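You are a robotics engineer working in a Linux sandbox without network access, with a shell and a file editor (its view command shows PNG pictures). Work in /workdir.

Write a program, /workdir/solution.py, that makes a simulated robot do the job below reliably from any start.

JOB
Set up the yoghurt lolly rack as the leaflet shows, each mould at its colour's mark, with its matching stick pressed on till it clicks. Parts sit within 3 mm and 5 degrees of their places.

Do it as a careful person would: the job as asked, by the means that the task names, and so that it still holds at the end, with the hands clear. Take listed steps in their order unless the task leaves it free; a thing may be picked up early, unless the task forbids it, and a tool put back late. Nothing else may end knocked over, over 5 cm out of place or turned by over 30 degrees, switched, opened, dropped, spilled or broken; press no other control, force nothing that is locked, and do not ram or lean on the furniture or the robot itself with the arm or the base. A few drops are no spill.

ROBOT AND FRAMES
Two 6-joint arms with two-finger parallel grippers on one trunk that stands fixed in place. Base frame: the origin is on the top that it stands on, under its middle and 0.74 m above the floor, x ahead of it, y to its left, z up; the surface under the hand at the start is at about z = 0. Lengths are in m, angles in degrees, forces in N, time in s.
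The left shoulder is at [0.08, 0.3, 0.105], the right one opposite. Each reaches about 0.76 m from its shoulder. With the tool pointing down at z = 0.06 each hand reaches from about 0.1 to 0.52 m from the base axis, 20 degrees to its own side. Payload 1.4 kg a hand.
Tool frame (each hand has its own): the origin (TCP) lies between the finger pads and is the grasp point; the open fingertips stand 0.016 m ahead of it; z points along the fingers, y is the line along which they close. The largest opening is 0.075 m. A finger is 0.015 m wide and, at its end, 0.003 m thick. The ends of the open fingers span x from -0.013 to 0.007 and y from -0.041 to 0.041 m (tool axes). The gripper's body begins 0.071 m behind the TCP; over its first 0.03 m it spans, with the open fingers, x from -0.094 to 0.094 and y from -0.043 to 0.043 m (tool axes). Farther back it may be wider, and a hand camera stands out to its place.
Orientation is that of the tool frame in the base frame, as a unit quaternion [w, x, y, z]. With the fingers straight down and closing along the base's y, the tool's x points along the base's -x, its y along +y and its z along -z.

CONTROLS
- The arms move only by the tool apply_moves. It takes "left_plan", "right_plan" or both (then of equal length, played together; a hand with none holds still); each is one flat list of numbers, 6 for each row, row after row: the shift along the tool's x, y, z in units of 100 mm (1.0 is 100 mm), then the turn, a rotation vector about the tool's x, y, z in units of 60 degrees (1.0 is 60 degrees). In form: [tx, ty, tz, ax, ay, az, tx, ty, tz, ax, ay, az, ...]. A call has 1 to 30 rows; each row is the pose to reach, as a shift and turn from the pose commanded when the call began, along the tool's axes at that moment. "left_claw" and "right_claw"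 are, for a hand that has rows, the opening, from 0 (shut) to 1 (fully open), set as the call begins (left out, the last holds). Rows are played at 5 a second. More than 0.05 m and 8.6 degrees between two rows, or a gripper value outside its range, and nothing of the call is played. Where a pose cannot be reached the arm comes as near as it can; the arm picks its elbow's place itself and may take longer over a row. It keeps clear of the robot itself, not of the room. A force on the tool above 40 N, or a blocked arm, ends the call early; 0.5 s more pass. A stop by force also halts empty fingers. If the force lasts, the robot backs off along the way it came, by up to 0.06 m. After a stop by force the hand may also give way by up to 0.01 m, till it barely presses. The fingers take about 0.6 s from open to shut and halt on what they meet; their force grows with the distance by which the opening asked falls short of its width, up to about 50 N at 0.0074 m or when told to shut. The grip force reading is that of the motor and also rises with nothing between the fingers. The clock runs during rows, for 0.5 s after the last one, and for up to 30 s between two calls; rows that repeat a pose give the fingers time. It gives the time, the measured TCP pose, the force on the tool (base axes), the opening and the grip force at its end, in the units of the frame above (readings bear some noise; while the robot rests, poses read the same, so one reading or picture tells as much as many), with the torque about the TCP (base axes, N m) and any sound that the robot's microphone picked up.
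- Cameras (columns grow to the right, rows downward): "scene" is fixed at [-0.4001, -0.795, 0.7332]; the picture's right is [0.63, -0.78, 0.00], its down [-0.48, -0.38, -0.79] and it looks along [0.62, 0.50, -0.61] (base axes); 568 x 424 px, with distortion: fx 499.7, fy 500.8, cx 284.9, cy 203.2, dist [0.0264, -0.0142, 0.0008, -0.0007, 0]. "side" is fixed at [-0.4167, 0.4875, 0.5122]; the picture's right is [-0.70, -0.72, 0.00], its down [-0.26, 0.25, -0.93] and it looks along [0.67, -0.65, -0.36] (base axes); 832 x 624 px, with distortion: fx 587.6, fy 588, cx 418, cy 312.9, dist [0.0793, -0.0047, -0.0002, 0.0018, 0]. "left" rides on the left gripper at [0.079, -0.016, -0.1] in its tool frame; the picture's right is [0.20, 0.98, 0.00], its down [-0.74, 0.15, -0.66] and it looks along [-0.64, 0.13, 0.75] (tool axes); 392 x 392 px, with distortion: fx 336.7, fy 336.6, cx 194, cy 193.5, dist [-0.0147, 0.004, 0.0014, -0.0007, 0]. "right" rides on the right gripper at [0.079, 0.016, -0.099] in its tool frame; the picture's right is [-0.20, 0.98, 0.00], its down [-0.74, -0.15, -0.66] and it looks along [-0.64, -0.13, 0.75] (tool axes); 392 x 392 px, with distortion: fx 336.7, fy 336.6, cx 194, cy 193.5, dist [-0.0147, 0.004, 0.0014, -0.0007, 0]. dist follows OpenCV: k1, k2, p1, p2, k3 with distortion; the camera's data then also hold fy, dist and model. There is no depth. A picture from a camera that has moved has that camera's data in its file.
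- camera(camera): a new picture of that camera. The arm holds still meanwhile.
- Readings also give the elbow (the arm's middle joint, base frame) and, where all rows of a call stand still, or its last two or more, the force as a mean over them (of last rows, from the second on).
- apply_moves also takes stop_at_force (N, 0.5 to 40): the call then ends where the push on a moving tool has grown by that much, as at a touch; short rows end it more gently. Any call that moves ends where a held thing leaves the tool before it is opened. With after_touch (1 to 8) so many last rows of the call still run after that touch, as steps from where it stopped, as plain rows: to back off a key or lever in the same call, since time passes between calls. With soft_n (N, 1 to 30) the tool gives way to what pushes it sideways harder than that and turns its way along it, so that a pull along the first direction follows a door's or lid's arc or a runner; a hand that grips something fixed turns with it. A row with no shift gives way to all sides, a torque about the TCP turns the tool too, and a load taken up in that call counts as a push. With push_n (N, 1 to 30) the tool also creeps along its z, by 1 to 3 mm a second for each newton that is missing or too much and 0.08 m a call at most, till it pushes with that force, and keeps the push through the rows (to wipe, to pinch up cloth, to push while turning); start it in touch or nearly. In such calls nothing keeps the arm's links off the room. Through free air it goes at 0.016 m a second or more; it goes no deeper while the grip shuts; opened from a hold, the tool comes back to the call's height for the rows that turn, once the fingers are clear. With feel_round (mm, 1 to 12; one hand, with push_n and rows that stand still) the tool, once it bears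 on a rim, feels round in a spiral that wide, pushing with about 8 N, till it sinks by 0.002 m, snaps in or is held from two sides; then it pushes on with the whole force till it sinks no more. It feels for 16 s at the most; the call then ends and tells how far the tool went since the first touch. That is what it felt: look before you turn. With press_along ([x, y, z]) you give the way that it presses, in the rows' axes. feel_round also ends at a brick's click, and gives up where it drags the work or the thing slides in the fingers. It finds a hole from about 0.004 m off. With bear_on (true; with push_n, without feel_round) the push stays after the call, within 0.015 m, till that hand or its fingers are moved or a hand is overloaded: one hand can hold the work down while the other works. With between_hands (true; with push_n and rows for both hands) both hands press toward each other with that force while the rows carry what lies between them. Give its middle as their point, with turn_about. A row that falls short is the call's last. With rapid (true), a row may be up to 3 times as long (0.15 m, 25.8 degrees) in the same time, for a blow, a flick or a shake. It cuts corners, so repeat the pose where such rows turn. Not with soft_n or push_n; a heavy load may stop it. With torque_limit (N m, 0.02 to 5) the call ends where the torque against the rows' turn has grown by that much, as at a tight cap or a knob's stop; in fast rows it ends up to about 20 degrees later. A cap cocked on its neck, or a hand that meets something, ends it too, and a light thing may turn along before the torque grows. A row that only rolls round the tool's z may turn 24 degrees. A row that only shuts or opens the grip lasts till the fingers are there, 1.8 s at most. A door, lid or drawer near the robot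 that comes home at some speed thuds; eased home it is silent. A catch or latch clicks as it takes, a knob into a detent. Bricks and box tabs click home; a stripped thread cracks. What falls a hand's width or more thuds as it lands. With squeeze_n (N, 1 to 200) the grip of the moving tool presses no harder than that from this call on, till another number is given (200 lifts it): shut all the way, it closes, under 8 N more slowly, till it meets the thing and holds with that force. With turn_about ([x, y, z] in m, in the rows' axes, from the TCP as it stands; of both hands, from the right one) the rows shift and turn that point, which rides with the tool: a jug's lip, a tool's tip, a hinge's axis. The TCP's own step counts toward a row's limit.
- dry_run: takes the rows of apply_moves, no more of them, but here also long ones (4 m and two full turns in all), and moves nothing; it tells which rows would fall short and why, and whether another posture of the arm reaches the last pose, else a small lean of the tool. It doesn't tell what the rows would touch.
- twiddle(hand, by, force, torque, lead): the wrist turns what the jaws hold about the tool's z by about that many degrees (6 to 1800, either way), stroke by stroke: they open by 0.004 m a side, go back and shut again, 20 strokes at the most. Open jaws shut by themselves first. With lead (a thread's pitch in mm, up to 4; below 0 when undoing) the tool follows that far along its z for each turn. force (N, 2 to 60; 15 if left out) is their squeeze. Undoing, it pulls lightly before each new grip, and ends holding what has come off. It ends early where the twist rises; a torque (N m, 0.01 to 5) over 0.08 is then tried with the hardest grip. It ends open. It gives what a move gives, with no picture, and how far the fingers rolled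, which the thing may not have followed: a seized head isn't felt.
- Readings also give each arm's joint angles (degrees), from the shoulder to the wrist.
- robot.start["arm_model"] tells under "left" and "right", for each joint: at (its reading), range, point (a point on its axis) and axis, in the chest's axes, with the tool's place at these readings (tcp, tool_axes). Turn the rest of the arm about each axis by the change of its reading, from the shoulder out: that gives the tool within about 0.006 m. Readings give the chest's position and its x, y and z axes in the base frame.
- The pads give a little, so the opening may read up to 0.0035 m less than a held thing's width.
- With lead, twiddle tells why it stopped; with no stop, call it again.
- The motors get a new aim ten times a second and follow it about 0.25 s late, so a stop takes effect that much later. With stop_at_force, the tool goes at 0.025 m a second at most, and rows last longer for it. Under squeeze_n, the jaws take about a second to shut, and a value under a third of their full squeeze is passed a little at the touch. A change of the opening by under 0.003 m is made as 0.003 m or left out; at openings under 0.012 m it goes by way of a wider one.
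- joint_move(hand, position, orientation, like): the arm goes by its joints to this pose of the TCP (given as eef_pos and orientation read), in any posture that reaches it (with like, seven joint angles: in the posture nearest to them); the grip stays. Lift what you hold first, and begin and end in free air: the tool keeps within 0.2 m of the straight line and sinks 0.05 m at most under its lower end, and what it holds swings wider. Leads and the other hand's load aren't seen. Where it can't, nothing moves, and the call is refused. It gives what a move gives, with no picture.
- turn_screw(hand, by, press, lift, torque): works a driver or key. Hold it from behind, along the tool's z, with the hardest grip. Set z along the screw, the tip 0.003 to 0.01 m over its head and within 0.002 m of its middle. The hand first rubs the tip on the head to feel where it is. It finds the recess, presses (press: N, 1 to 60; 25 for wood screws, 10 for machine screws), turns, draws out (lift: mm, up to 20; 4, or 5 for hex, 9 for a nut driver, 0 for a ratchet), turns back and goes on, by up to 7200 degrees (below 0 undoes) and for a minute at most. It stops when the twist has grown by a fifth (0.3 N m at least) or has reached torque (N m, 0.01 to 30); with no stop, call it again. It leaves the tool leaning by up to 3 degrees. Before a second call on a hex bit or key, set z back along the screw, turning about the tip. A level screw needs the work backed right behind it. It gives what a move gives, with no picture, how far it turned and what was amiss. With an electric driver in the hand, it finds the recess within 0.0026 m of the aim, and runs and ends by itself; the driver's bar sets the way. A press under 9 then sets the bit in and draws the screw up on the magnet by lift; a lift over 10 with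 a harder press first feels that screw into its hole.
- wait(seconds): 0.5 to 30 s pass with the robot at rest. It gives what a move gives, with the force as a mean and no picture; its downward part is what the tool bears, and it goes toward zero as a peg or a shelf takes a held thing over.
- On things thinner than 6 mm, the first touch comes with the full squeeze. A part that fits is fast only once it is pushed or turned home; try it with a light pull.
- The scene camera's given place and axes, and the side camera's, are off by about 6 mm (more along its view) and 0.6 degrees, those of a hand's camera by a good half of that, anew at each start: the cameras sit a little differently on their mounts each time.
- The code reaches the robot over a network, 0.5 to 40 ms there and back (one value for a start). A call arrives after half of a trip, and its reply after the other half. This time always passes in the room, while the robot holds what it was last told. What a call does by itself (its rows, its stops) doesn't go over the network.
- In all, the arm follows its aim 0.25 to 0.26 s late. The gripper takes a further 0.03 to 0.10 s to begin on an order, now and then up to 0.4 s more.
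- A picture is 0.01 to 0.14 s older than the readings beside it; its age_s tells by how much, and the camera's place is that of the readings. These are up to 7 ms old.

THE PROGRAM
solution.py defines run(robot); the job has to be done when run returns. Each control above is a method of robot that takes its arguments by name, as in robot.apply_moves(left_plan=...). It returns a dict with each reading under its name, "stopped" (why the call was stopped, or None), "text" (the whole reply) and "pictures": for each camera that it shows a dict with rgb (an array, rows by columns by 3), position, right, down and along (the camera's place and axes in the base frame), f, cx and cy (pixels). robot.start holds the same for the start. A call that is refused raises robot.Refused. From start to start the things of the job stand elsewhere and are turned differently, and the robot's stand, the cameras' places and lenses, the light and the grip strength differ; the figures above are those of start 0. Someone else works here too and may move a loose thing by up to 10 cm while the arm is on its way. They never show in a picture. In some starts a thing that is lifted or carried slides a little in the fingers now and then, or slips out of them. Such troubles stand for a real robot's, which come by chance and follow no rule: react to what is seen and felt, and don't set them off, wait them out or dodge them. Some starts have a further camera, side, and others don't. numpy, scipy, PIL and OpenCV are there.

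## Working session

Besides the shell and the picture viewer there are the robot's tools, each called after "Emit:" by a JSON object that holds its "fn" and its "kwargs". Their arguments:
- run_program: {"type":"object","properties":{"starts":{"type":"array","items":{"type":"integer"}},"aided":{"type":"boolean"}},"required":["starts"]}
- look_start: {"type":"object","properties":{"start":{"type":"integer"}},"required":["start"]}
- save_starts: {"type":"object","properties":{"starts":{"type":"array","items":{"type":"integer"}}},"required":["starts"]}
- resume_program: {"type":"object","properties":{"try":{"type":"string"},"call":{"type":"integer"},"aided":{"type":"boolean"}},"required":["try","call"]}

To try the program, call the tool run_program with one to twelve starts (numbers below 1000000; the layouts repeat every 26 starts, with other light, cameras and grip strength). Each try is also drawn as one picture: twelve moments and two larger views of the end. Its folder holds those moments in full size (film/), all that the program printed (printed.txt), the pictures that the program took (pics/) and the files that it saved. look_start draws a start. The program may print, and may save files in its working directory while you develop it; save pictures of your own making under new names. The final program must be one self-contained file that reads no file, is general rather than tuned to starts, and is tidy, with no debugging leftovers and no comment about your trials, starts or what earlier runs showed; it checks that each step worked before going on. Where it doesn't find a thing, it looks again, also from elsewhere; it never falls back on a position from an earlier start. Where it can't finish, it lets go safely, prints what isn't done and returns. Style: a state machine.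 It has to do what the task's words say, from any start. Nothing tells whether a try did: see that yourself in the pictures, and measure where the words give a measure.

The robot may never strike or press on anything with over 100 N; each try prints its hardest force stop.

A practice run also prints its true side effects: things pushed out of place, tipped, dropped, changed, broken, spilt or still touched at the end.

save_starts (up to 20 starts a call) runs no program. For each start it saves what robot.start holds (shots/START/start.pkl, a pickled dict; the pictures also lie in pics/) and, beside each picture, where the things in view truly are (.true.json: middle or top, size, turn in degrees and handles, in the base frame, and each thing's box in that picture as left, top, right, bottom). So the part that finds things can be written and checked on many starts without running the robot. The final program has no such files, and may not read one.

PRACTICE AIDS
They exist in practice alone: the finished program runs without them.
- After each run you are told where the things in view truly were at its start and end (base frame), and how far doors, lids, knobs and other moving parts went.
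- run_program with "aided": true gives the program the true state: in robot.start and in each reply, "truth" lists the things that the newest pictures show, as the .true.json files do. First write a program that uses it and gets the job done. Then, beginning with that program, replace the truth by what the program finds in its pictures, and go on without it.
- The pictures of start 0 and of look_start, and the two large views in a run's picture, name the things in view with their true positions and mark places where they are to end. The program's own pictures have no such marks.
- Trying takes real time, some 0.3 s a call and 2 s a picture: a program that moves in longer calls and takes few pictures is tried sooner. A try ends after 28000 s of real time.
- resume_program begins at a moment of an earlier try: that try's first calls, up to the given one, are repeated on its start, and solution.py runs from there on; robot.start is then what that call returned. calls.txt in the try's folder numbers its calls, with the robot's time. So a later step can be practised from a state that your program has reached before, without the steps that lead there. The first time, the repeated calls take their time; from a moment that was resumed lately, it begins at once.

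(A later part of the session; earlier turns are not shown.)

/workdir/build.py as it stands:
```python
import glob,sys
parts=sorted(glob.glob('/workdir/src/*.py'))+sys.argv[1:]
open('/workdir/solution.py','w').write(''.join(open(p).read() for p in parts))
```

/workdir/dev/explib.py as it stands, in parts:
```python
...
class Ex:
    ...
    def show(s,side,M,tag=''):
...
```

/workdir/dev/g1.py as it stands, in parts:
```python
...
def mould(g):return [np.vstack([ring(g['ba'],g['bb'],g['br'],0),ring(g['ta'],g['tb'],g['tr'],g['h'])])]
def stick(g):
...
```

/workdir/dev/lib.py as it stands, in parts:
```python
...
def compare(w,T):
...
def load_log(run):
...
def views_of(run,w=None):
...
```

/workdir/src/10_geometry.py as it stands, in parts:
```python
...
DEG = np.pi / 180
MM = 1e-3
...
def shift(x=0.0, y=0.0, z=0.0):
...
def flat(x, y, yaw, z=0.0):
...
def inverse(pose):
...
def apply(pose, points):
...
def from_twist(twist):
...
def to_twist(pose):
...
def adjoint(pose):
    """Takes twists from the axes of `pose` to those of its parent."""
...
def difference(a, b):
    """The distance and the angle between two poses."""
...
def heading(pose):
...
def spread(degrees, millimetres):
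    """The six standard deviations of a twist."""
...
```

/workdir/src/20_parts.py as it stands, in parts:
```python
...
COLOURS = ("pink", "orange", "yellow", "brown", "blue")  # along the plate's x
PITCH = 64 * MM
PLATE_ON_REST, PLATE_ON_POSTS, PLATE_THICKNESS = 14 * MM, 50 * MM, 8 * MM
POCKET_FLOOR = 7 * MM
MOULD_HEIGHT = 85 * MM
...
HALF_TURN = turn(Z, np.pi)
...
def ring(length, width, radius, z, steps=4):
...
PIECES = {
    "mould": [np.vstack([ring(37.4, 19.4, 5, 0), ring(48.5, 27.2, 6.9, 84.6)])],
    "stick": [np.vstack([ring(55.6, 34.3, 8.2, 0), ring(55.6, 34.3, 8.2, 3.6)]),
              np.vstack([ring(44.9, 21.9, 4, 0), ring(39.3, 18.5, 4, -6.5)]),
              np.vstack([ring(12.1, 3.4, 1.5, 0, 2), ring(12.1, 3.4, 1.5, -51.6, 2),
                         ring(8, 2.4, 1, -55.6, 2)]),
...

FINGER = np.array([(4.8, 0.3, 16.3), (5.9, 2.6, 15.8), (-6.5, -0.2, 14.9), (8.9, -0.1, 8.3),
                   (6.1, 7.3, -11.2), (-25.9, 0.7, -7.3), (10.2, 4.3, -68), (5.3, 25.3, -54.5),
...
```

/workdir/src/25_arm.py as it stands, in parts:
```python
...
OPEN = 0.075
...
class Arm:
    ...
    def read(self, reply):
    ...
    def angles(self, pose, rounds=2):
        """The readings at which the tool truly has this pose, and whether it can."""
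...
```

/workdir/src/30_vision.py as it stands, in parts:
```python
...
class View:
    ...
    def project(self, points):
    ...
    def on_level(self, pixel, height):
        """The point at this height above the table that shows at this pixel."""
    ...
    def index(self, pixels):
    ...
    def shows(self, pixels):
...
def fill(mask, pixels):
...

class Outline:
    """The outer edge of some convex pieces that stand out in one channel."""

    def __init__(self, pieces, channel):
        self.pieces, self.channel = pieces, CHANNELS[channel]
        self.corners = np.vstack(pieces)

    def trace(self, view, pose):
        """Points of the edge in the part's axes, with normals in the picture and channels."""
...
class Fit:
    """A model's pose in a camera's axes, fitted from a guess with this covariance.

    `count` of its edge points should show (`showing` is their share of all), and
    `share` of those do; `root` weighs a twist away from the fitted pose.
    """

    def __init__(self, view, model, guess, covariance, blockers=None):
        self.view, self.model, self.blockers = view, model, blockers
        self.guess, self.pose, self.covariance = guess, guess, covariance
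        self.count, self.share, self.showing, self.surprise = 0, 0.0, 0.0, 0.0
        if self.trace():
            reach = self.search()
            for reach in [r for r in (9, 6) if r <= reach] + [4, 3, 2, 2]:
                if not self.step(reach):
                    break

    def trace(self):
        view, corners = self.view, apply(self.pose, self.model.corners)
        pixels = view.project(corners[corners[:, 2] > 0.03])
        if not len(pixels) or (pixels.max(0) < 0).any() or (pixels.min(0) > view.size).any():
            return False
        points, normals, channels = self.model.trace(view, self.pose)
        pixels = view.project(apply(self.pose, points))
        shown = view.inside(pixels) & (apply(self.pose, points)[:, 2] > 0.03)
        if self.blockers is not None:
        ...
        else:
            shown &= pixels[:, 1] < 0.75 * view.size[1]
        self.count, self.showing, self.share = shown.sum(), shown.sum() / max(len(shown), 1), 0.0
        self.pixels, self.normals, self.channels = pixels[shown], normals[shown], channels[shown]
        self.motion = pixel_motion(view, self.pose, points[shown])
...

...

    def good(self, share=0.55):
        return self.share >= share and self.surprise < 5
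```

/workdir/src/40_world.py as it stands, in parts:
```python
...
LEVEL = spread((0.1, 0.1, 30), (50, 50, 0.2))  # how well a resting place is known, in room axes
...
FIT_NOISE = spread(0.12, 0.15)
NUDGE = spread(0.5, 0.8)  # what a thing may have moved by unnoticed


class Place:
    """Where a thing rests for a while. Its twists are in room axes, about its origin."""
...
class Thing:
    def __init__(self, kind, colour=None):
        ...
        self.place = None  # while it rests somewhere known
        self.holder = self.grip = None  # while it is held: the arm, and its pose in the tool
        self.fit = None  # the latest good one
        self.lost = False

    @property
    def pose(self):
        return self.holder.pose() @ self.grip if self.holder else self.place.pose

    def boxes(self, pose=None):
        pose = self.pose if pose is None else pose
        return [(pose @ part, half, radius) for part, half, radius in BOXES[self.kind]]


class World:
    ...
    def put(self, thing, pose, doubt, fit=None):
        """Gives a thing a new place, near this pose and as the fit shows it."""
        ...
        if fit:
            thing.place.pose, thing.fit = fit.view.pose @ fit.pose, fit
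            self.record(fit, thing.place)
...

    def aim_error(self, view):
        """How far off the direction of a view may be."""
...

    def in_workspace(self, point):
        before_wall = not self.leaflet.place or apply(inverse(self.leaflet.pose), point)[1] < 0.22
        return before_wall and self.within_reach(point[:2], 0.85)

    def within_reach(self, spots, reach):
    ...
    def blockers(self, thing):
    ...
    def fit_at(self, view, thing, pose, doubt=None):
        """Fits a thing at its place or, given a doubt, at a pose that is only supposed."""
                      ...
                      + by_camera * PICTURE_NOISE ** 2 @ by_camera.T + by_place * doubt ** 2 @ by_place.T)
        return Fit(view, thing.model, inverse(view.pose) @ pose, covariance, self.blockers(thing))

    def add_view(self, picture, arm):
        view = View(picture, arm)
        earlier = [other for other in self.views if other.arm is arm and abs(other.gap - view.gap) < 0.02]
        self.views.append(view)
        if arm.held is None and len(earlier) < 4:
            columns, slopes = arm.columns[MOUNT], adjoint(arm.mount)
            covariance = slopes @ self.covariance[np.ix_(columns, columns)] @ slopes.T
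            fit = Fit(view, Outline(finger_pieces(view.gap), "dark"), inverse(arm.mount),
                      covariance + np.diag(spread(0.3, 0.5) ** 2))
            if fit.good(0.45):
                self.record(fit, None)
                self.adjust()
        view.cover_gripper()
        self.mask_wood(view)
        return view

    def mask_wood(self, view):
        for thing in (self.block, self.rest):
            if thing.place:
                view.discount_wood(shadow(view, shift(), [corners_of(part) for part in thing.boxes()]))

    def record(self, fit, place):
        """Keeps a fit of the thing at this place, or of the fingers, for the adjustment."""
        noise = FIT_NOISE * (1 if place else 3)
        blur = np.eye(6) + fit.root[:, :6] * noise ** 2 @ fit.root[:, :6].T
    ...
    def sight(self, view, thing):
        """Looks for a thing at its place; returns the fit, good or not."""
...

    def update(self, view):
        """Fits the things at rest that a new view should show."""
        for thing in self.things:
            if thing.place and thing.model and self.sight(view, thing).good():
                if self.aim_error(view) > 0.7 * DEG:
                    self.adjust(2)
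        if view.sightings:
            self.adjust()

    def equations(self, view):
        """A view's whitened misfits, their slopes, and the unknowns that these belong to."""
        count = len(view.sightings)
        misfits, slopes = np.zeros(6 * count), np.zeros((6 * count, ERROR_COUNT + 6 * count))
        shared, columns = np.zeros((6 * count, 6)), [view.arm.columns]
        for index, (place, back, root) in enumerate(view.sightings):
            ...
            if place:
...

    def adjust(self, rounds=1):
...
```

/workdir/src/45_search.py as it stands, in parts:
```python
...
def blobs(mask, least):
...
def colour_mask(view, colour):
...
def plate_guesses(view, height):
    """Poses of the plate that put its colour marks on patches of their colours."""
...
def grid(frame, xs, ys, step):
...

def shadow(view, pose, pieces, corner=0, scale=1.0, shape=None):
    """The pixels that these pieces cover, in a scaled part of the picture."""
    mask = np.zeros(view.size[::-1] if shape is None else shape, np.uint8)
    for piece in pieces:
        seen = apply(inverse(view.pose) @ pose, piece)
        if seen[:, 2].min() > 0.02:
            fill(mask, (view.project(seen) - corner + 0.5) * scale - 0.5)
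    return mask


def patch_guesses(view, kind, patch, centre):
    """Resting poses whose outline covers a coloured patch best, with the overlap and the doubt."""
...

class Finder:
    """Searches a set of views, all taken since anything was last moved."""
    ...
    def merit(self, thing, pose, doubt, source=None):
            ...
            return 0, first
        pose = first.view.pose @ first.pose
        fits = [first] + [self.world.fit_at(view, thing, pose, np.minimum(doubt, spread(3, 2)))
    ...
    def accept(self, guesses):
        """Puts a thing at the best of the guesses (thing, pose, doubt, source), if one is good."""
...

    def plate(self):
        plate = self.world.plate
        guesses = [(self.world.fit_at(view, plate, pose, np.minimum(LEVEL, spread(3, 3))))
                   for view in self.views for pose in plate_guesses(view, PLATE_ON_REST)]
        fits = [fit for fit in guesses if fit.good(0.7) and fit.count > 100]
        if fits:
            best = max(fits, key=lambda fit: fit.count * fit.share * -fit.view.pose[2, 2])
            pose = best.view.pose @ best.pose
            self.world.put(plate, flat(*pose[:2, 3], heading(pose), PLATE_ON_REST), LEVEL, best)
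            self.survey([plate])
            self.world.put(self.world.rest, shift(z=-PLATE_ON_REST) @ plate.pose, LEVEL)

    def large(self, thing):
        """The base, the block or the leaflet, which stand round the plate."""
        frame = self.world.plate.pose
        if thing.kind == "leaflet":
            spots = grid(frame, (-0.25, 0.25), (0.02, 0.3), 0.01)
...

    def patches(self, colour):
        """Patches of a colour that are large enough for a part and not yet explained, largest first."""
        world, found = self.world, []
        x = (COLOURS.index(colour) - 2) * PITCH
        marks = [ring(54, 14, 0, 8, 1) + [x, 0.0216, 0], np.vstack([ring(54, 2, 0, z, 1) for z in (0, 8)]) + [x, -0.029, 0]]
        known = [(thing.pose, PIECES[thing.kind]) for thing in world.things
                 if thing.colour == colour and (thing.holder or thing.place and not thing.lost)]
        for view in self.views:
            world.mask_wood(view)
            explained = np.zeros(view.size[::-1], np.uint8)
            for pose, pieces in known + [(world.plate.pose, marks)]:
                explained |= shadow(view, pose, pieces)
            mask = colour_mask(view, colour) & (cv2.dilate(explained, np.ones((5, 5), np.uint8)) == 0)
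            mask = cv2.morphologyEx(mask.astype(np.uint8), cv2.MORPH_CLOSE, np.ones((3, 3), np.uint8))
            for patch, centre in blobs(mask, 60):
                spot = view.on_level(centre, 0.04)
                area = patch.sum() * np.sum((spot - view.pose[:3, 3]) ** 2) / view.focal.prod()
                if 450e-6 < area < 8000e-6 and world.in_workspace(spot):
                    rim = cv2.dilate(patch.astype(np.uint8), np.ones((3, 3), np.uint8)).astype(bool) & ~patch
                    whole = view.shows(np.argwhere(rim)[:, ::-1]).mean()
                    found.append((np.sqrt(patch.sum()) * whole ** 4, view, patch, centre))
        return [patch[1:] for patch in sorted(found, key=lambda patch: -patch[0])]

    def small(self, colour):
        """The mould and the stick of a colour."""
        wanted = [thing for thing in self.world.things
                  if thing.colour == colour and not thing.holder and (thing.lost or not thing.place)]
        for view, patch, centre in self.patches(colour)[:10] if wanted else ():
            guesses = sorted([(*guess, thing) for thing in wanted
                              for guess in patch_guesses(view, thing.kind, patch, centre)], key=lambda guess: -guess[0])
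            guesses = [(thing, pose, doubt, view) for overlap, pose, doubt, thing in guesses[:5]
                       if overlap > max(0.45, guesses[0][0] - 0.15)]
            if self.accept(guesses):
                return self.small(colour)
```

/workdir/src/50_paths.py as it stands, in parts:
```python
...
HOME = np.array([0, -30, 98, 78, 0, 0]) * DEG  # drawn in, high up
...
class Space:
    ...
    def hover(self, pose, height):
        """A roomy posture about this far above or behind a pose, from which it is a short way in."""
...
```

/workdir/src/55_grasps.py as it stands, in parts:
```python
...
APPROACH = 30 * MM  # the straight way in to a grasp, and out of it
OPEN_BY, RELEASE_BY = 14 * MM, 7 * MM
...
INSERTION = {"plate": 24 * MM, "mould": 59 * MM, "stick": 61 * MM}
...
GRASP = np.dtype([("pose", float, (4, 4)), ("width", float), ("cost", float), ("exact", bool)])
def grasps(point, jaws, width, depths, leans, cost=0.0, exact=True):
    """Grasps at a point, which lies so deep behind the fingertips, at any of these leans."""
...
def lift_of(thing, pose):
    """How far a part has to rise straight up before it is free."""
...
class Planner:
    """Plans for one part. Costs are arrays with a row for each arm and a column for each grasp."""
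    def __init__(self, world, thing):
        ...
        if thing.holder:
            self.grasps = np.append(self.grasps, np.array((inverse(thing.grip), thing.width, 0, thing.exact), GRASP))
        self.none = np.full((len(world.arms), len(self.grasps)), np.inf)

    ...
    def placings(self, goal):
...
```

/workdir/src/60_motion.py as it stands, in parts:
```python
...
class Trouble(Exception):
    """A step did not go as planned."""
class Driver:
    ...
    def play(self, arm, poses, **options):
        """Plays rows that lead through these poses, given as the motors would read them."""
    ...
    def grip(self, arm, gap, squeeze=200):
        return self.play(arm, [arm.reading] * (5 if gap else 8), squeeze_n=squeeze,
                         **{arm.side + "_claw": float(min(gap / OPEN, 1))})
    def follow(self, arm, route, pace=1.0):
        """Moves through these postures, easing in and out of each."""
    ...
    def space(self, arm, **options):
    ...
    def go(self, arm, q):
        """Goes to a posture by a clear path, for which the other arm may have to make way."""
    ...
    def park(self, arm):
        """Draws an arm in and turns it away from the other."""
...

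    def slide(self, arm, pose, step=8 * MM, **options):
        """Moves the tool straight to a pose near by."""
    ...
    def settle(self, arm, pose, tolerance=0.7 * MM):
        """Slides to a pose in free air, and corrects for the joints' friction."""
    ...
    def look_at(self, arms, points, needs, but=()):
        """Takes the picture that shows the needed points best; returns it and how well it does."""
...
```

View /workdir/tmp/a.png

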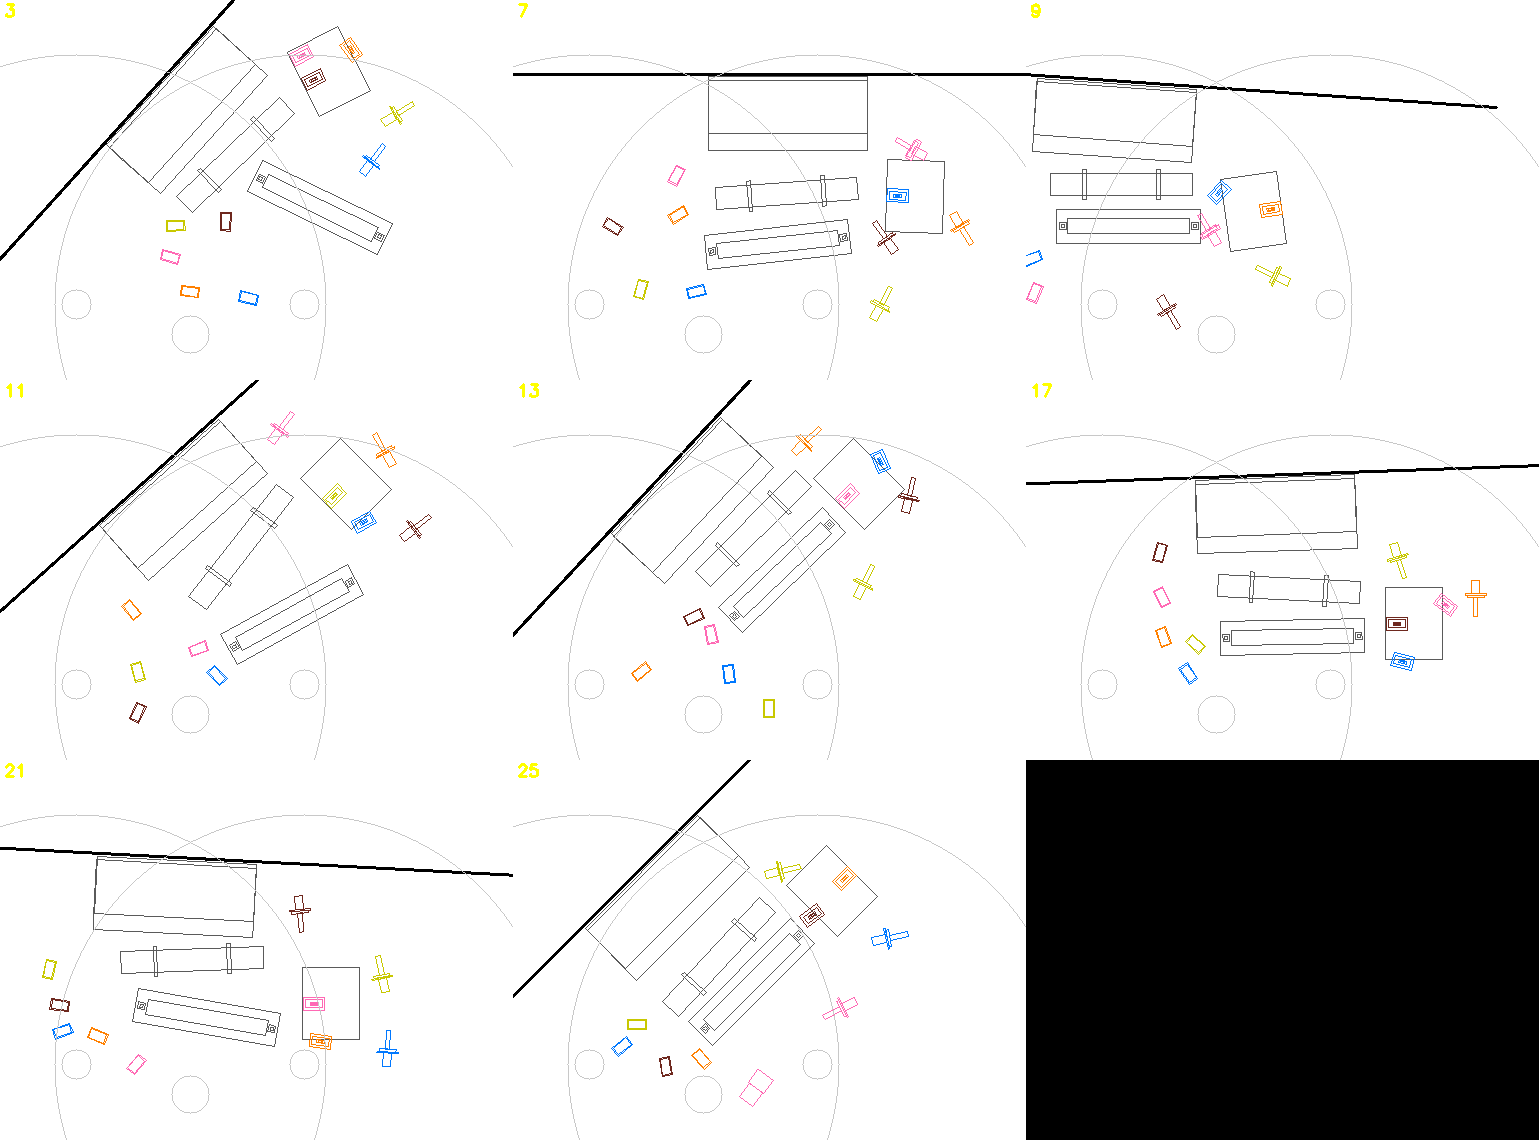

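```bash
cd /workdir && python - <<'E'
p='src/30_vision.py';s=open(p).read()
s=s.replace('''    def __init__(self, view, model, guess, covariance, blockers=None):
        self.view, self.model, self.blockers = view, model, blockers
''','''    def __init__(self, view, model, guess, covariance, blockers=None, alike=None):
        self.view, self.model, self.blockers, self.alike = view, model, blockers, alike
''')
s=s.replace('''    `share` of those do; `root` weighs a twist away from the fitted pose.
''','''    `share` of those do; `root` weighs a twist away from the fitted pose. No edge is
    expected behind the `blockers`, nor against the pixels that are `alike` in colour.
''')
s=s.replace('''        else:
            shown &= pixels[:, 1] < 0.75 * view.size[1]
''','''            shown &= self.alike[view.index(pixels + 3 * normals)] == 0
        else:
            shown &= pixels[:, 1] < 0.75 * view.size[1]
''')
s=s.replace('''    def good(self, share=0.55):
        return self.share >= share and self.surprise < 5
''','''    def good(self, share=0.55):
        return self.share >= share and self.surprise < 5

    def absent(self):
        return self.count >= 30 and self.showing > 0.4 and self.share < 0.3

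    def room_pose(self):
        return self.view.pose @ self.pose
''')
s=s.replace('''class Outline:''','''def shadow(view, pose, pieces, corner=0, scale=1.0, shape=None):
    """The pixels that these pieces cover, in a scaled part of the picture."""
    mask = np.zeros(view.size[::-1] if shape is None else shape, np.uint8)
    for piece in pieces:
        seen = apply(inverse(view.pose) @ pose, piece)
        if seen[:, 2].max() > 0.03 and seen[:, 2].min() > 0:
            fill(mask, (view.project(seen) - corner + 0.5) * scale - 0.5)
    return mask


class Outline:''')
open(p,'w').write(s)

p='src/20_parts.py';s=open(p).read()
s=s.replace('''FINGER = np.array''','''MARKS = {colour: [ring(53, 13, 0, 8, 1) + [x, 0.0216, 0],
                  np.vstack([ring(53, 1, 0, z, 1) for z in (0, 8)]) + [x, -0.029, 0]]
         for colour, x in SLOTS.items()}

FINGER = np.array''')
s=s.replace('''PITCH = 64 * MM
''','''PITCH = 64 * MM
SLOTS = {colour: (index - 2) * PITCH for index, colour in enumerate(COLOURS)}
''')
open(p,'w').write(s)

p='src/40_world.py';s=open(p).read()
s=s.replace('''NUDGE = spread(0.5, 0.8)  # what a thing may have moved by unnoticed
''','''NUDGE = spread(0.5, 0.8)  # what a thing may have moved by unnoticed
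FIRM_HOLD = spread((1, 2, 1), (1, 0.6, 1))  # how well a grip is known, in the tool's axes
LOOSE_HOLD = spread((5, 10, 5), (6, 1, 7))
''')
s=s.replace('''        self.holder = self.grip = None  # while it is held: the arm, and its pose in the tool
''','''        self.holder = self.grasp = None  # while it is held: the arm, and the grasp that it took
        self.grip = self.first_grip = None  # its pose in the tool, as last seen and as expected
''')
s=s.replace('''        return Fit(view, thing.model, inverse(view.pose) @ pose, covariance, self.blockers(thing))
''','''        return Fit(view, thing.model, inverse(view.pose) @ pose, covariance,
                   self.blockers(thing), self.coloured(view, thing.colour, thing))

    def coloured(self, view, colour, but=None):
        """The pixels in which the known things of a colour should show."""
        mask = np.zeros(view.size[::-1], np.uint8)
        for thing in self.things:
            if colour and thing is not but and (thing.holder or thing.place and not thing.lost):
                pieces = MARKS[colour] if thing is self.plate else PIECES[thing.kind] if thing.colour == colour else []
                mask |= shadow(view, thing.pose, pieces) if pieces else 0
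        return mask

    def sight_held(self, view, thing):
        """Fits the thing in the hand that took the picture; it may have slipped."""
        back, slopes = inverse(view.arm.mount), adjoint(inverse(thing.first_grip))
        surroundings = self.blockers(thing), self.coloured(view, thing.colour, thing)
        firm, loose = (Fit(view, thing.model, back @ thing.first_grip, slopes * doubt ** 2 @ slopes.T, *surroundings)
                       for doubt in (FIRM_HOLD, LOOSE_HOLD))
        slipped = loose.good(0.5) and (loose.share > firm.share + 0.1 or firm.surprise > 3.5)
        fit = loose if slipped else firm
        if fit.good(0.5):
            thing.fit, thing.grip = fit, view.arm.mount @ fit.pose
            if slipped:
                thing.first_grip = thing.grip
        return fit
''')
a=s.index('    def update(self, view)');b=s.index('    def equations')
s=s[:a]+'''    def update(self, view):
        """Fits the things that a new view should show."""
        if view.arm.held:
            self.sight_held(view, view.arm.held)
        for thing in self.things:
            if thing.place and thing.model:
                fit = self.sight(view, thing)
                thing.lost |= fit.absent()
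                if fit.good() and self.aim_error(view) > 0.7 * DEG:
                    self.adjust(2)
        if view.sightings:
            self.adjust()

'''+s[b:]
s=s.replace('''            thing.place.pose, thing.fit = fit.view.pose @ fit.pose, fit''','''            thing.place.pose, thing.fit = fit.room_pose(), fit''')
s=s.replace('''    def boxes(self, pose=None):
        pose = self.pose''','''    @property
    def missing(self):
        return not self.holder and (self.lost or not self.place)

    def shown_in(self, view):
        return self.fit is not None and self.fit.view is view

    def boxes(self, pose=None):
        pose = self.pose''')
s=s.replace('''    def in_workspace(self, point):
        before_wall = not self.leaflet.place or apply(inverse(self.leaflet.pose), point)[1] < 0.22
        return before_wall and self.within_reach(point[:2], 0.85)
''','''    def on_table(self, points):
        depth = apply(inverse(self.leaflet.pose), points)[..., 1] if self.leaflet.place else 0
        return (depth < 0.22) & (depth > -0.65) & self.within_reach(points[..., :2], 0.85)
''')
open(p,'w').write(s)

p='src/45_search.py';s=open(p).read()
a=s.index('def shadow(');b=s.index('def patch_guesses');s=s[:a]+s[b:]
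a=s.index('    def plate(self)');b=s.index('    def large(')
s=s[:a]+'''    def plate(self):
        world, plate = self.world, self.world.plate
        heights = (PLATE_ON_REST, 0, PLATE_ON_POSTS) if world.rest.place else (PLATE_ON_REST,)
        fits = [(world.fit_at(view, plate, pose, np.minimum(LEVEL, spread(3, 3))), height)
                for view in self.views[-3:] for height in heights for pose in plate_guesses(view, height)]
        fits = [(fit, height) for fit, height in fits if fit.good(0.7) and fit.count > 100]
        if fits:
            best, height = max(fits, key=lambda pair: pair[0].count * pair[0].share ** 3)
            pose = best.room_pose()
            world.put(plate, flat(*pose[:2, 3], heading(pose), height), LEVEL, best)
            self.survey([plate])
            if not world.rest.place:
                world.put(world.rest, shift(z=-height) @ plate.pose, LEVEL)

'''+s[b:]
s=s.replace("frame = self.world.plate.pose\n","frame = self.world.rest.pose\n")
s=s.replace("pose = first.view.pose @ first.pose","pose = first.room_pose()")
a=s.index('    def patches(');
s=s[:a]+'''    def patches(self, colour):
        """Patches of a colour that are large enough for a part and not yet explained, largest first."""
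        world, found = self.world, []
        for view in self.views:
            world.mask_wood(view)
            explained = cv2.dilate(world.coloured(view, colour), np.ones((7, 7), np.uint8))
            mask = colour_mask(view, colour) & (explained == 0)
            mask = cv2.morphologyEx(mask.astype(np.uint8), cv2.MORPH_CLOSE, np.ones((3, 3), np.uint8))
            for patch, centre in blobs(mask, 60):
                spot = view.on_level(centre, 0.04)
                area = patch.sum() * np.sum((spot - view.pose[:3, 3]) ** 2) / view.focal.prod()
                if 450e-6 < area < 8000e-6 and world.on_table(spot) and not self.printed(view, patch):
                    rim = cv2.dilate(patch.astype(np.uint8), np.ones((3, 3), np.uint8)).astype(bool) & ~patch
                    whole = view.shows(np.argwhere(rim)[:, ::-1]).mean()
                    found.append((np.sqrt(patch.sum()) * whole ** 4, view, patch, centre))
        return [patch[1:] for patch in sorted(found, key=lambda patch: -patch[0])]

    def printed(self, view, patch):
        leaflet = self.world.leaflet
        return leaflet.place and shadow(view, leaflet.pose, leaflet.model.pieces)[patch].mean() > 0.95

    def small(self, colour):
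        """The mould and the stick of a colour, if the views do not show them at their places."""
        wanted = [thing for thing in self.world.things if thing.colour == colour and not thing.holder
                  and (thing.missing or not thing.fitted and not any(map(thing.shown_in, self.views)))]
        for view, patch, centre in self.patches(colour)[:6] if wanted else ():
            guesses = sorted([(*guess, thing) for thing in wanted
                              for guess in patch_guesses(view, thing.kind, patch, centre)], key=lambda guess: -guess[0])
            guesses = [(thing, pose, doubt, view) for overlap, pose, doubt, thing in guesses[:5]
                       if overlap > max(0.45 if thing.missing else 0.6, guesses[0][0] - 0.15)]
            if self.accept(guesses):
                return self.small(colour)

    def everything(self):
        world = self.world
        if world.plate.missing:
            self.plate()
        if world.rest.place:
            for thing in (world.leaflet, world.base, world.block):
                if thing.missing:
                    self.large(thing)
            for colour in COLOURS:
                self.small(colour)
'''
open(p,'w').write(s)
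p='src/40_world.py';s=open(p).read()
s=s.replace("        self.lost = False\n\n","        self.lost = False  # a picture should have shown it at its place, and did not\n        self.fitted = False  # it sits where it belongs\n\n",1)
open(p,'w').write(s)
p='src/55_grasps.py';s=open(p).read()
s=s.replace('''            self.grasps = np.append(self.grasps, np.array((inverse(thing.grip), thing.width, 0, thing.exact), GRASP))
''','''            self.grasps = np.append(self.grasps, thing.grasp)
            self.grasps["pose"][-1] = inverse(thing.grip)
''')
open(p,'w').write(s)
p='src/60_motion.py';s=open(p).read()
s=s.replace('''        return self.play(arm, [arm.reading] * (5 if gap else 8), squeeze_n=squeeze,''','''        return self.play(arm, [arm.reading] * 2, squeeze_n=squeeze,''')
s=s.replace('''    def slide(self, arm''','''    def rise(self, arm):
        """Gains some room above the parts."""
        self.follow(arm, [arm.q, self.space(arm).hover(arm.pose(), 0.09)], 0.7)

    def slide(self, arm''')
open(p,'w').write(s)
E
cat > src/70_job.py <<'E'


# --------------------------------------------------------------------------
# The job.
# --------------------------------------------------------------------------

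SQUEEZE = {"plate": 30, "mould": 15, "stick": 40}  # N
TOUCH = 10.0  # N
MOST_TRIES, MOST_TROUBLES = 7, 30
JUST_PUT = spread((2, 2, 3), (2, 2, 3))


class Job:
    """A state machine: each state does one step, checks it, and returns the next state."""

    def __init__(self, robot):
        self.world = World(robot.start)
        self.driver = Driver(robot, self.world)
        self.tries = dict.fromkeys(self.world.things, 0)
        self.thing = self.arm = None  # the part being worked on, and the arm that does it
        self.grasp = self.support = self.seat = None  # how it is taken; on what it goes, and where

    def run(self):
        state, troubles = self.survey, 0
        while state:
            try:
                state = state()
            except Trouble as trouble:
                print(f"{state.__name__}: {trouble}")
                troubles += 1
                state = self.recover if troubles < MOST_TROUBLES else None

    # What belongs where.

    def support_of(self, thing):
        world = self.world
        if thing.kind == "stick":
            return world.moulds[COLOURS.index(thing.colour)]
        return world.plate if thing.kind == "mould" else world.base

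    def goals(self, thing):
        support = self.support_of(thing).pose
        if thing.kind == "plate":
            goal = support @ shift(z=PLATE_ON_POSTS)
            return [goal if goal[:3, X] @ self.world.leaflet.pose[:3, X] > 0 else goal @ HALF_TURN]
        goal = support @ (shift(z=MOULD_HEIGHT) if thing.kind == "stick"
                          else shift(SLOTS[thing.colour], 0, POCKET_FLOOR - PLATE_ON_POSTS))
        return [goal, goal @ HALF_TURN]

    def in_place(self, thing):
        if thing.missing or thing.holder:
            return False
        return any(np.all(np.less(difference(goal, thing.pose), (3.5 * MM, (1 if thing.kind == "plate" else 5) * DEG)))
                   for goal in self.goals(thing))

    def holders(self, stick):
        """Poses in which a stick could stand in another one's open mould."""
        return [goal for other in self.world.sticks if other is not stick and self.support_of(other).fitted
                for goal in self.goals(other) if self.vacant(goal)]

    def vacant(self, seat):
        return all(np.linalg.norm(stick.pose[:3, 3] - seat[:3, 3]) > 0.02 for stick in self.world.sticks if stick.place)

    def plan(self, thing):
        return Planner(self.world, thing).plan(self.goals(thing), self.holders(thing) if thing.kind == "stick" else ())

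    # Looking.

    def look(self):
        """Takes a picture with the working hand, and follows up whatever has moved."""
        view = self.driver.look(self.arm)
        finder = Finder(self.world, [view])
        for colour in COLOURS:
            finder.small(colour)
        return view

    def search(self, things, least, most):
        """Looks round, first near the places where these things last were, until all are found."""
        world, views = self.world, []
        spots = grid(shift(), (-0.15, 0.85), (-0.95, 0.95), 0.05)
        points = np.c_[spots, np.full(len(spots), 0.03)][world.within_reach(spots, 0.75)]
        needs = np.ones(len(points))
        for thing in things:
            if thing.place:
                needs += 200 * np.exp(-np.sum((points - thing.pose[:3, 3]) ** 2, 1) / 0.09 ** 2)
        for count in range(most):
            arms = [world.arms[count % 2]] if count < least else [arm for arm in world.arms if not arm.held]
            view, shown = self.driver.look_at(arms, points, needs * world.on_table(points))
            needs *= 1 - 0.85 * shown
            views.append(view)
            if count >= least / 2:
                Finder(world, views).everything()
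            if count + 1 >= least and not any(thing.missing for thing in things):
                return True
        return False

    def seen(self, thing, view):
        """A thing's pose, as this view shows it if it does."""
        return thing.fit.room_pose() if thing.shown_in(view) else thing.pose

    def target(self, view):
        return self.seen(self.support, view) @ self.seat if self.support else self.seat

    def tool_for(self, pose):
        return pose @ inverse(self.thing.grip)

    # States.

    def survey(self):
        world = self.world
        for arm in world.arms:
            self.driver.look(arm)
        for arm in world.arms:
            self.driver.follow(arm, [arm.q, HOME])
        self.search(world.things, 10, 36)
        return self.choose if all(thing.place for thing in (world.plate, world.base, world.leaflet)) else self.finish

    def choose(self):
        """Picks the next part, in the leaflet's order: plate, moulds, sticks."""
        world = self.world
        for group in ([world.plate], world.moulds, world.sticks):
            waiting = [thing for thing in group if not thing.fitted and self.tries[thing] < MOST_TRIES
                       and (thing.kind == "plate" or self.support_of(thing).fitted)]
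            if waiting:
                self.thing = self.thing if self.thing in waiting else min(waiting, key=self.urgency)
                self.tries[self.thing] += 1
                return self.locate
        return self.finish

    def urgency(self, thing):
        """Lying sticks go first, while there are open moulds to stand them up in."""
        if thing.kind != "stick" or thing.missing or thing.pose[2, 2] > 0.9:
            return self.tries[thing], 0
        planner = Planner(self.world, thing)
        aslant = (planner.grasps["pose"][:, 2, 2] > -0.7) & (planner.grasps["width"] > 15 * MM)
        return self.tries[thing], -min(planner.placings(goal)[:, aslant].min() for goal in self.goals(thing))

    def locate(self):
        thing = self.thing
        if thing.missing and not self.search([thing], 0, 14):
            raise Trouble(f"the {thing.name} is not to be found")
        cost, arm, self.grasp, _ = self.plan(thing)
        if not np.isfinite(cost):
            raise Trouble(f"no way to move the {thing.name}")
        if self.arm not in (None, arm):
            self.driver.park(self.arm)
        self.arm = arm
        return self.reach

    def reach(self):
        """Brings the open hand before the part, and makes sure that the part is still there."""
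        thing, arm, driver = self.thing, self.arm, self.driver
        place, before = thing.place, self.grasp["pose"] @ shift(z=-APPROACH)
        driver.grip(arm, self.grasp["width"] + OPEN_BY)
        driver.go(arm, driver.space(arm, alone=True).hover(thing.pose @ before, 0.07))
        self.look()
        if thing.place is place and not thing.lost:
            driver.go(arm, arm.angles(thing.pose @ before, 3)[0])
            view = self.look()
            if thing.place is place and thing.shown_in(view):
                return self.take
            thing.lost |= thing.place is place
            driver.rise(arm)
        return self.choose

    def take(self):
        thing, arm, driver = self.thing, self.arm, self.driver
        pose = thing.fit.room_pose()
        tool = pose @ self.grasp["pose"]
        driver.settle(arm, tool @ shift(z=-APPROACH / 2), 1.2 * MM)
        if driver.slide(arm, tool, stop_at_force=TOUCH)["stopped"]:
            print("touch", difference(arm.pose(), tool))
        driver.grip(arm, 0, SQUEEZE[thing.kind])
        if not -5 * MM < arm.gap - self.grasp["width"] < 4 * MM or arm.gap < 1 * MM:
            thing.lost = True
            raise Trouble(f"the jaws missed the {thing.name} (gap {arm.gap / MM:.1f} mm)")
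        miss = to_twist(inverse(arm.pose()) @ tool) * [0, 1, 0, 1, 0, 1]
        self.world.take(thing, arm, self.grasp, from_twist(miss) @ inverse(self.grasp["pose"]))
        reply = driver.slide(arm, shift(z=lift_of(thing, pose)) @ arm.pose())
        if reply["stopped"]:
            raise Trouble(f"lifting the {thing.name}: {reply['stopped']}")
        driver.rise(arm)
        return self.carry

    def check_hold(self):
        view = self.look()
        if not self.thing.shown_in(view):
            raise Trouble(f"the {self.thing.name} does not show in the hand")
        return view

    def carry(self):
        """Brings the part over the place where it is to go next."""
        thing, arm, driver, world = self.thing, self.arm, self.driver, self.world
        view = self.check_hold()
        cost, _, _, target = self.plan(thing)
        if not np.isfinite(cost):
            raise Trouble(f"nowhere to put the {thing.name}")
        self.support = self.support_of(thing)
        if thing.kind == "stick":
            self.support = min((mould for mould in world.moulds if mould.fitted),
                               key=lambda mould: np.linalg.norm(mould.pose[:2, 3] - target[:2, 3]))
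        if lift_of(thing, target) < INSERTION[thing.kind]:
            self.support = None
        self.seat = inverse(self.support.pose) @ target if self.support else target
        above = shift(z=lift_of(thing, target))
        driver.go(arm, driver.space(arm, alone=True).hover(self.tool_for(above @ self.target(view)), 0.05))
        view = self.check_hold()
        driver.go(arm, arm.angles(self.tool_for(above @ self.target(view)), 3)[0])
        return self.lower

    def lower(self):
        thing, arm, driver = self.thing, self.arm, self.driver
        view = self.check_hold()
        if self.support and not self.support.shown_in(view):
            print("support not seen", self.support.name)
        lift = lift_of(thing, self.target(view))
        driver.settle(arm, self.tool_for(shift(z=lift) @ self.target(view)))
        if lift > 40 * MM:
            if driver.slide(arm, self.tool_for(shift(z=12 * MM) @ self.target(view)), stop_at_force=TOUCH)["stopped"]:
                print("touch early")
            view = self.check_hold()
            driver.settle(arm, self.tool_for(shift(z=12 * MM) @ self.target(view)), 0.5 * MM)
        target = self.target(view)
        final = thing.kind != "stick" or self.support is self.support_of(thing)
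        reply = driver.slide(arm, self.tool_for(shift(z=(-1 if final else 3) * MM) @ target), 4 * MM, stop_at_force=TOUCH)
        print(thing.name, self.support and self.support.name, "down", (to_twist(inverse(target) @ thing.pose)[3:] / MM).round(1), arm.force, reply["stopped"], reply.get("sound"))
        return self.press if thing.kind == "stick" and final else self.release

    def press(self):
        thing, arm = self.thing, self.arm
        start, down = arm.pose(), -arm.pose()[2, :3]
        for force in (12, 20, 30):
            reply = self.driver.play(arm, [arm.reading] * 6, push_n=force, press_along=down.tolist())
            print("press", force, ((arm.pose() - start)[:3, 3] / MM).round(1), arm.force, reply["stopped"], "click" in reply["text"])
            if "click" in reply["text"]:
                thing.fitted = True
                break
        return self.release

    def release(self):
        thing, arm, driver, world = self.thing, self.arm, self.driver, self.world
        pose = self.support.pose @ self.seat if self.support else self.seat
        driver.grip(arm, self.grasp["width"] + RELEASE_BY)
        world.let_go(thing, pose)
        driver.slide(arm, arm.pose() @ shift(z=-APPROACH))
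        self.look()
        driver.rise(arm)
        self.look()
        if thing.kind != "stick":
            thing.fitted = self.in_place(thing)
        print(thing.name, "rests", (to_twist(inverse(pose) @ thing.pose) / spread(1, 1)).round(1), thing.fitted, thing.lost)
        return self.choose

    def recover(self):
        thing, arm, driver = self.thing, self.arm, self.driver
        if arm:
            driver.grip(arm, min(arm.gap + OPEN_BY, OPEN))
            if arm.held:
                self.world.let_go(thing, thing.pose)
                thing.lost = True
            driver.rise(arm)
        self.thing = None
        return self.choose

    def finish(self):
        world = self.world
        for arm in world.arms:
            self.driver.park(arm)
        undone = [thing.name for thing in (world.plate, *world.moulds, *world.sticks) if not thing.fitted]
        print("Not done: " + ", ".join(undone) if undone else "The rack is set up.")


def run(robot):
    Job(robot).run()
E
python - <<'E'
p='/workdir/src/40_world.py';s=open(p).read()
s=s.replace('''    def aim_error(self''','''    def take(self, thing, arm, grasp, grip):
        arm.held, thing.holder, thing.grasp, thing.place = thing, arm, grasp, None
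        thing.grip = thing.first_grip = grip

    def let_go(self, thing, pose):
        thing.holder.held = thing.holder = None
        self.put(thing, pose, JUST_PUT)

    def aim_error(self''')
s=s.replace("thing.holder.held = thing.holder = None","thing.holder.held, thing.holder = None, None")
s=s.replace("FIRM_HOLD =","JUST_PUT = spread((2, 2, 3), (2, 2, 3))\nFIRM_HOLD =")
open(p,'w').write(s)
p='/workdir/src/70_job.py';s=open(p).read()
s=s.replace("JUST_PUT = spread((2, 2, 3), (2, 2, 3))\n","")
open(p,'w').write(s)
E
cat > dev/hooks.py <<'E'


# ---- development only: everything goes to files, little to the reply ----
import pickle, time, traceback, os, builtins
_T = open('trace.txt', 'w'); _LOG = []; _JOB = []
def print(*a):
    builtins.print(len(_LOG) - 1, *a, file=_T, flush=True)
class Logged:
    def __init__(s, robot):
        s.robot, s.start, s.Refused = robot, robot.start, robot.Refused; _LOG.append(('start', {}, robot.start))
    def __getattr__(s, name):
        f = getattr(s.robot, name)
        def call(**k):
            r = f(**k); c = dict(r)
            c['pictures'] = {n: {**p, 'rgb': cv2.imencode('.png', np.ascontiguousarray(p['rgb']))[1]} for n, p in r.get('pictures', {}).items()}
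            _LOG.append((name, k, c)); return r
        return call
def _wrap(name):
    f = getattr(Job, name)
    def g(s):
        print('>', name, s.thing and s.thing.name, s.arm and s.arm.side[0], _LOG[-1][2].get('time_s')); return f(s)
    g.__name__ = name; setattr(Job, name, g)
for _n in 'survey locate reach take carry lower press release recover inspect finish shuffle'.split():
    if hasattr(Job, _n): _wrap(_n)
def run(robot):
    r = Logged(robot); t = time.time(); c = time.process_time(); job = None
    try: job = Job(r); job.run()
    except Exception: print(traceback.format_exc()); builtins.print(traceback.format_exc()[-400:])
    finally:
        pickle.dump(_LOG, open('log.pkl', 'wb'))
        builtins.print('fitted', job and sum(t.fitted for t in job.world.things), 'calls', len(_LOG), 'wall %.0f cpu %.0f' % (time.time() - t, time.process_time() - c))
E
cat > dev/rerun.py <<'E'
"replays a logged run offline through the current code; stops where the calls diverge"
exec(open('/workdir/dev/lib.py').read())
class Stop(BaseException):pass
class Tape:
    class Refused(Exception):pass
    def __init__(s,run,until=10**9):s.L=load_log(run);s.start=s.L[0][2];s.i=0;s.until=until
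    def next(s,name,k):
        if s.i>=s.until or s.i+1>=len(s.L):raise Stop('end')
        n,kk,r=s.L[s.i+1]
        if n!=name or set(k)!=set(kk):raise Stop(f'diverged at {s.i+1}: {name} {list(k)} vs {n} {list(kk)}')
        s.i+=1;return r
    def __getattr__(s,name):return lambda **k:s.next(name,k)
def rerun(run,until=10**9):
    t=Tape(run,until);j=Job(t)
    try:j.run()
    except Stop as e:print('stopped',t.i,e)
    return j,t
E
cat > dev/dry.py <<'E'
exec(open('/workdir/dev/lib.py').read());exec(open('/workdir/dev/fake.py').read())
w,V=views_of('008_start0');f=Finder(w,V[:8]);f.everything();Finder(w,V).everything();print(compare(w,true_things(0)))
E
python dev/dry.py && python build.py dev/hooks.py
```

```text
plate:MISSING base:MISSING block:MISSING leaflet:MISSING pink mould:MISSING orange mould:MISSING yellow mould:MISSING brown mould:MISSING blue mould:MISSING pink stick:MISSING orange stick:MISSING yellow stick:MISSING brown stick:MISSING blue stick:MISSING
```

```bash
cd /workdir && sed -i 's/for view in self.views\[-3:\] for height/for view in self.views for height/' src/45_search.py && python dev/dry.py && python build.py dev/hooks.py
```

```text
shift [-0.012 -0.014] scale 0.998 orange stick:MISSING
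```

Emit:
{"fn": "run_program", "kwargs": {"starts": [0,4], "aided": true}}

```text
start 0: the program did not end by itself; ended at 1189 s after 750 calls; force stops 0; side effects: none; picture: runs/009_start0/film.png
truly, at the start (base frame, m): rack base middle [0.29, -0.263, 0.033], turned -89.0 degrees; slotted plate middle [0.41, -0.217, 0.018], turned -90.0 degrees; lolly mould middle [0.257, 0.053, 0.043], turned -67.0 degrees; lolly mould middle [0.301, 0.147, 0.043], turned -140.0 degrees; lolly mould middle [0.183, -0.044, 0.043], turned -51.0 degrees; lolly mould middle [0.437, 0.005, 0.043], turned 173.0 degrees; lolly mould middle [0.43, 0.11, 0.043], turned -94.0 degrees; lolly stick middle [0.344, -0.507, 0.055], turned -88.0 degrees; lolly stick middle [0.075, -0.49, 0.018], turned 147.0 degrees; lolly stick middle [0.187, -0.693, 0.018], turned 67.0 degrees; lolly stick middle [0.177, -0.436, 0.018], turned -171.0 degrees; lolly stick middle [0.414, -0.505, 0.055], turned -88.0 degrees; plate rest middle [0.41, -0.217, 0.007], turned -90.0 degrees; leaflet middle [0.569, -0.316, 0.133], turned -91.0 degrees; stick block middle [0.346, -0.552, 0.028], turned -88.0 degrees
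truly, at the end (base frame, m): rack base middle [0.291, -0.262, 0.033], turned -89.0 degrees; slotted plate middle [0.291, -0.262, 0.054], turned -89.0 degrees; lolly mould middle [0.32, -0.009, 0.014], turned -25.0 degrees; lolly mould middle [0.227, -0.183, 0.017], turned -160.0 degrees; lolly mould middle [0.291, -0.262, 0.049], turned -89.0 degrees; lolly mould middle [0.371, -0.237, 0.012], turned 18.0 degrees; lolly mould middle [0.431, -0.218, 0.016], turned -134.0 degrees; lolly stick middle [0.336, 0.023, 0.017], turned -25.0 degrees; lolly stick middle [0.215, -0.15, 0.018], turned 20.0 degrees; lolly stick middle [0.187, -0.693, 0.018], turned 67.0 degrees; lolly stick middle [0.177, -0.436, 0.018], turned -171.0 degrees; lolly stick middle [0.414, -0.505, 0.055], turned -88.0 degrees; stick block middle [0.346, -0.552, 0.028], turned -88.0 degrees

start 4: the program ran to its end; ended at 1472 s after 967 calls; force stops 0; side effects: none; picture: runs/009_start4/film.png
truly, at the start (base frame, m): rack base middle [0.276, 0.083, 0.033], turned -93.0 degrees; slotted plate middle [0.401, 0.051, 0.018], turned -92.0 degrees; lolly mould middle [0.21, 0.415, 0.043], turned -73.0 degrees; lolly mould middle [0.417, 0.426, 0.043], turned -81.0 degrees; lolly mould middle [0.134, 0.177, 0.043], turned 171.0 degrees; lolly mould middle [0.277, 0.369, 0.043], turned -12.0 degrees; lolly mould middle [0.421, 0.282, 0.043], turned 81.0 degrees; lolly stick middle [0.29, -0.225, 0.055], turned -90.0 degrees; lolly stick middle [0.147, -0.243, 0.014], turned -33.0 degrees; lolly stick middle [0.343, -0.354, 0.053], turned -50.0 degrees; lolly stick middle [0.24, -0.452, 0.018], turned -34.0 degrees; lolly stick middle [0.554, -0.184, 0.018], turned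 -35.0 degrees; stick block middle [0.29, -0.27, 0.028], turned -90.0 degrees; leaflet middle [0.571, 0.126, 0.133], turned -92.0 degrees; plate rest middle [0.401, 0.051, 0.007], turned -92.0 degrees
truly, at the end (base frame, m): rack base middle [0.276, 0.083, 0.033], turned -93.0 degrees; slotted plate middle [0.276, 0.083, 0.054], turned -93.0 degrees; lolly mould middle [0.294, 0.197, 0.07], turned -88.0 degrees; lolly mould middle [0.279, 0.147, 0.049], turned 87.0 degrees; lolly mould middle [0.277, 0.084, 0.049], turned 87.0 degrees; lolly mould middle [0.279, 0.017, 0.094], turned -93.0 degrees; lolly mould middle [0.27, -0.044, 0.053], turned -93.0 degrees; lolly stick middle [0.259, 0.195, 0.071], turned -88.0 degrees; lolly stick middle [0.138, -0.235, 0.014], turned -39.0 degrees; lolly stick middle [0.277, 0.094, 0.089], turned 89.0 degrees; lolly stick middle [0.24, -0.452, 0.018], turned -34.0 degrees; lolly stick middle [0.269, -0.052, 0.087], turned 87.0 degrees; stick block middle [0.29, -0.27, 0.028], turned -90.0 degrees
fitted 5 calls 968 wall 1472 cpu 228
```

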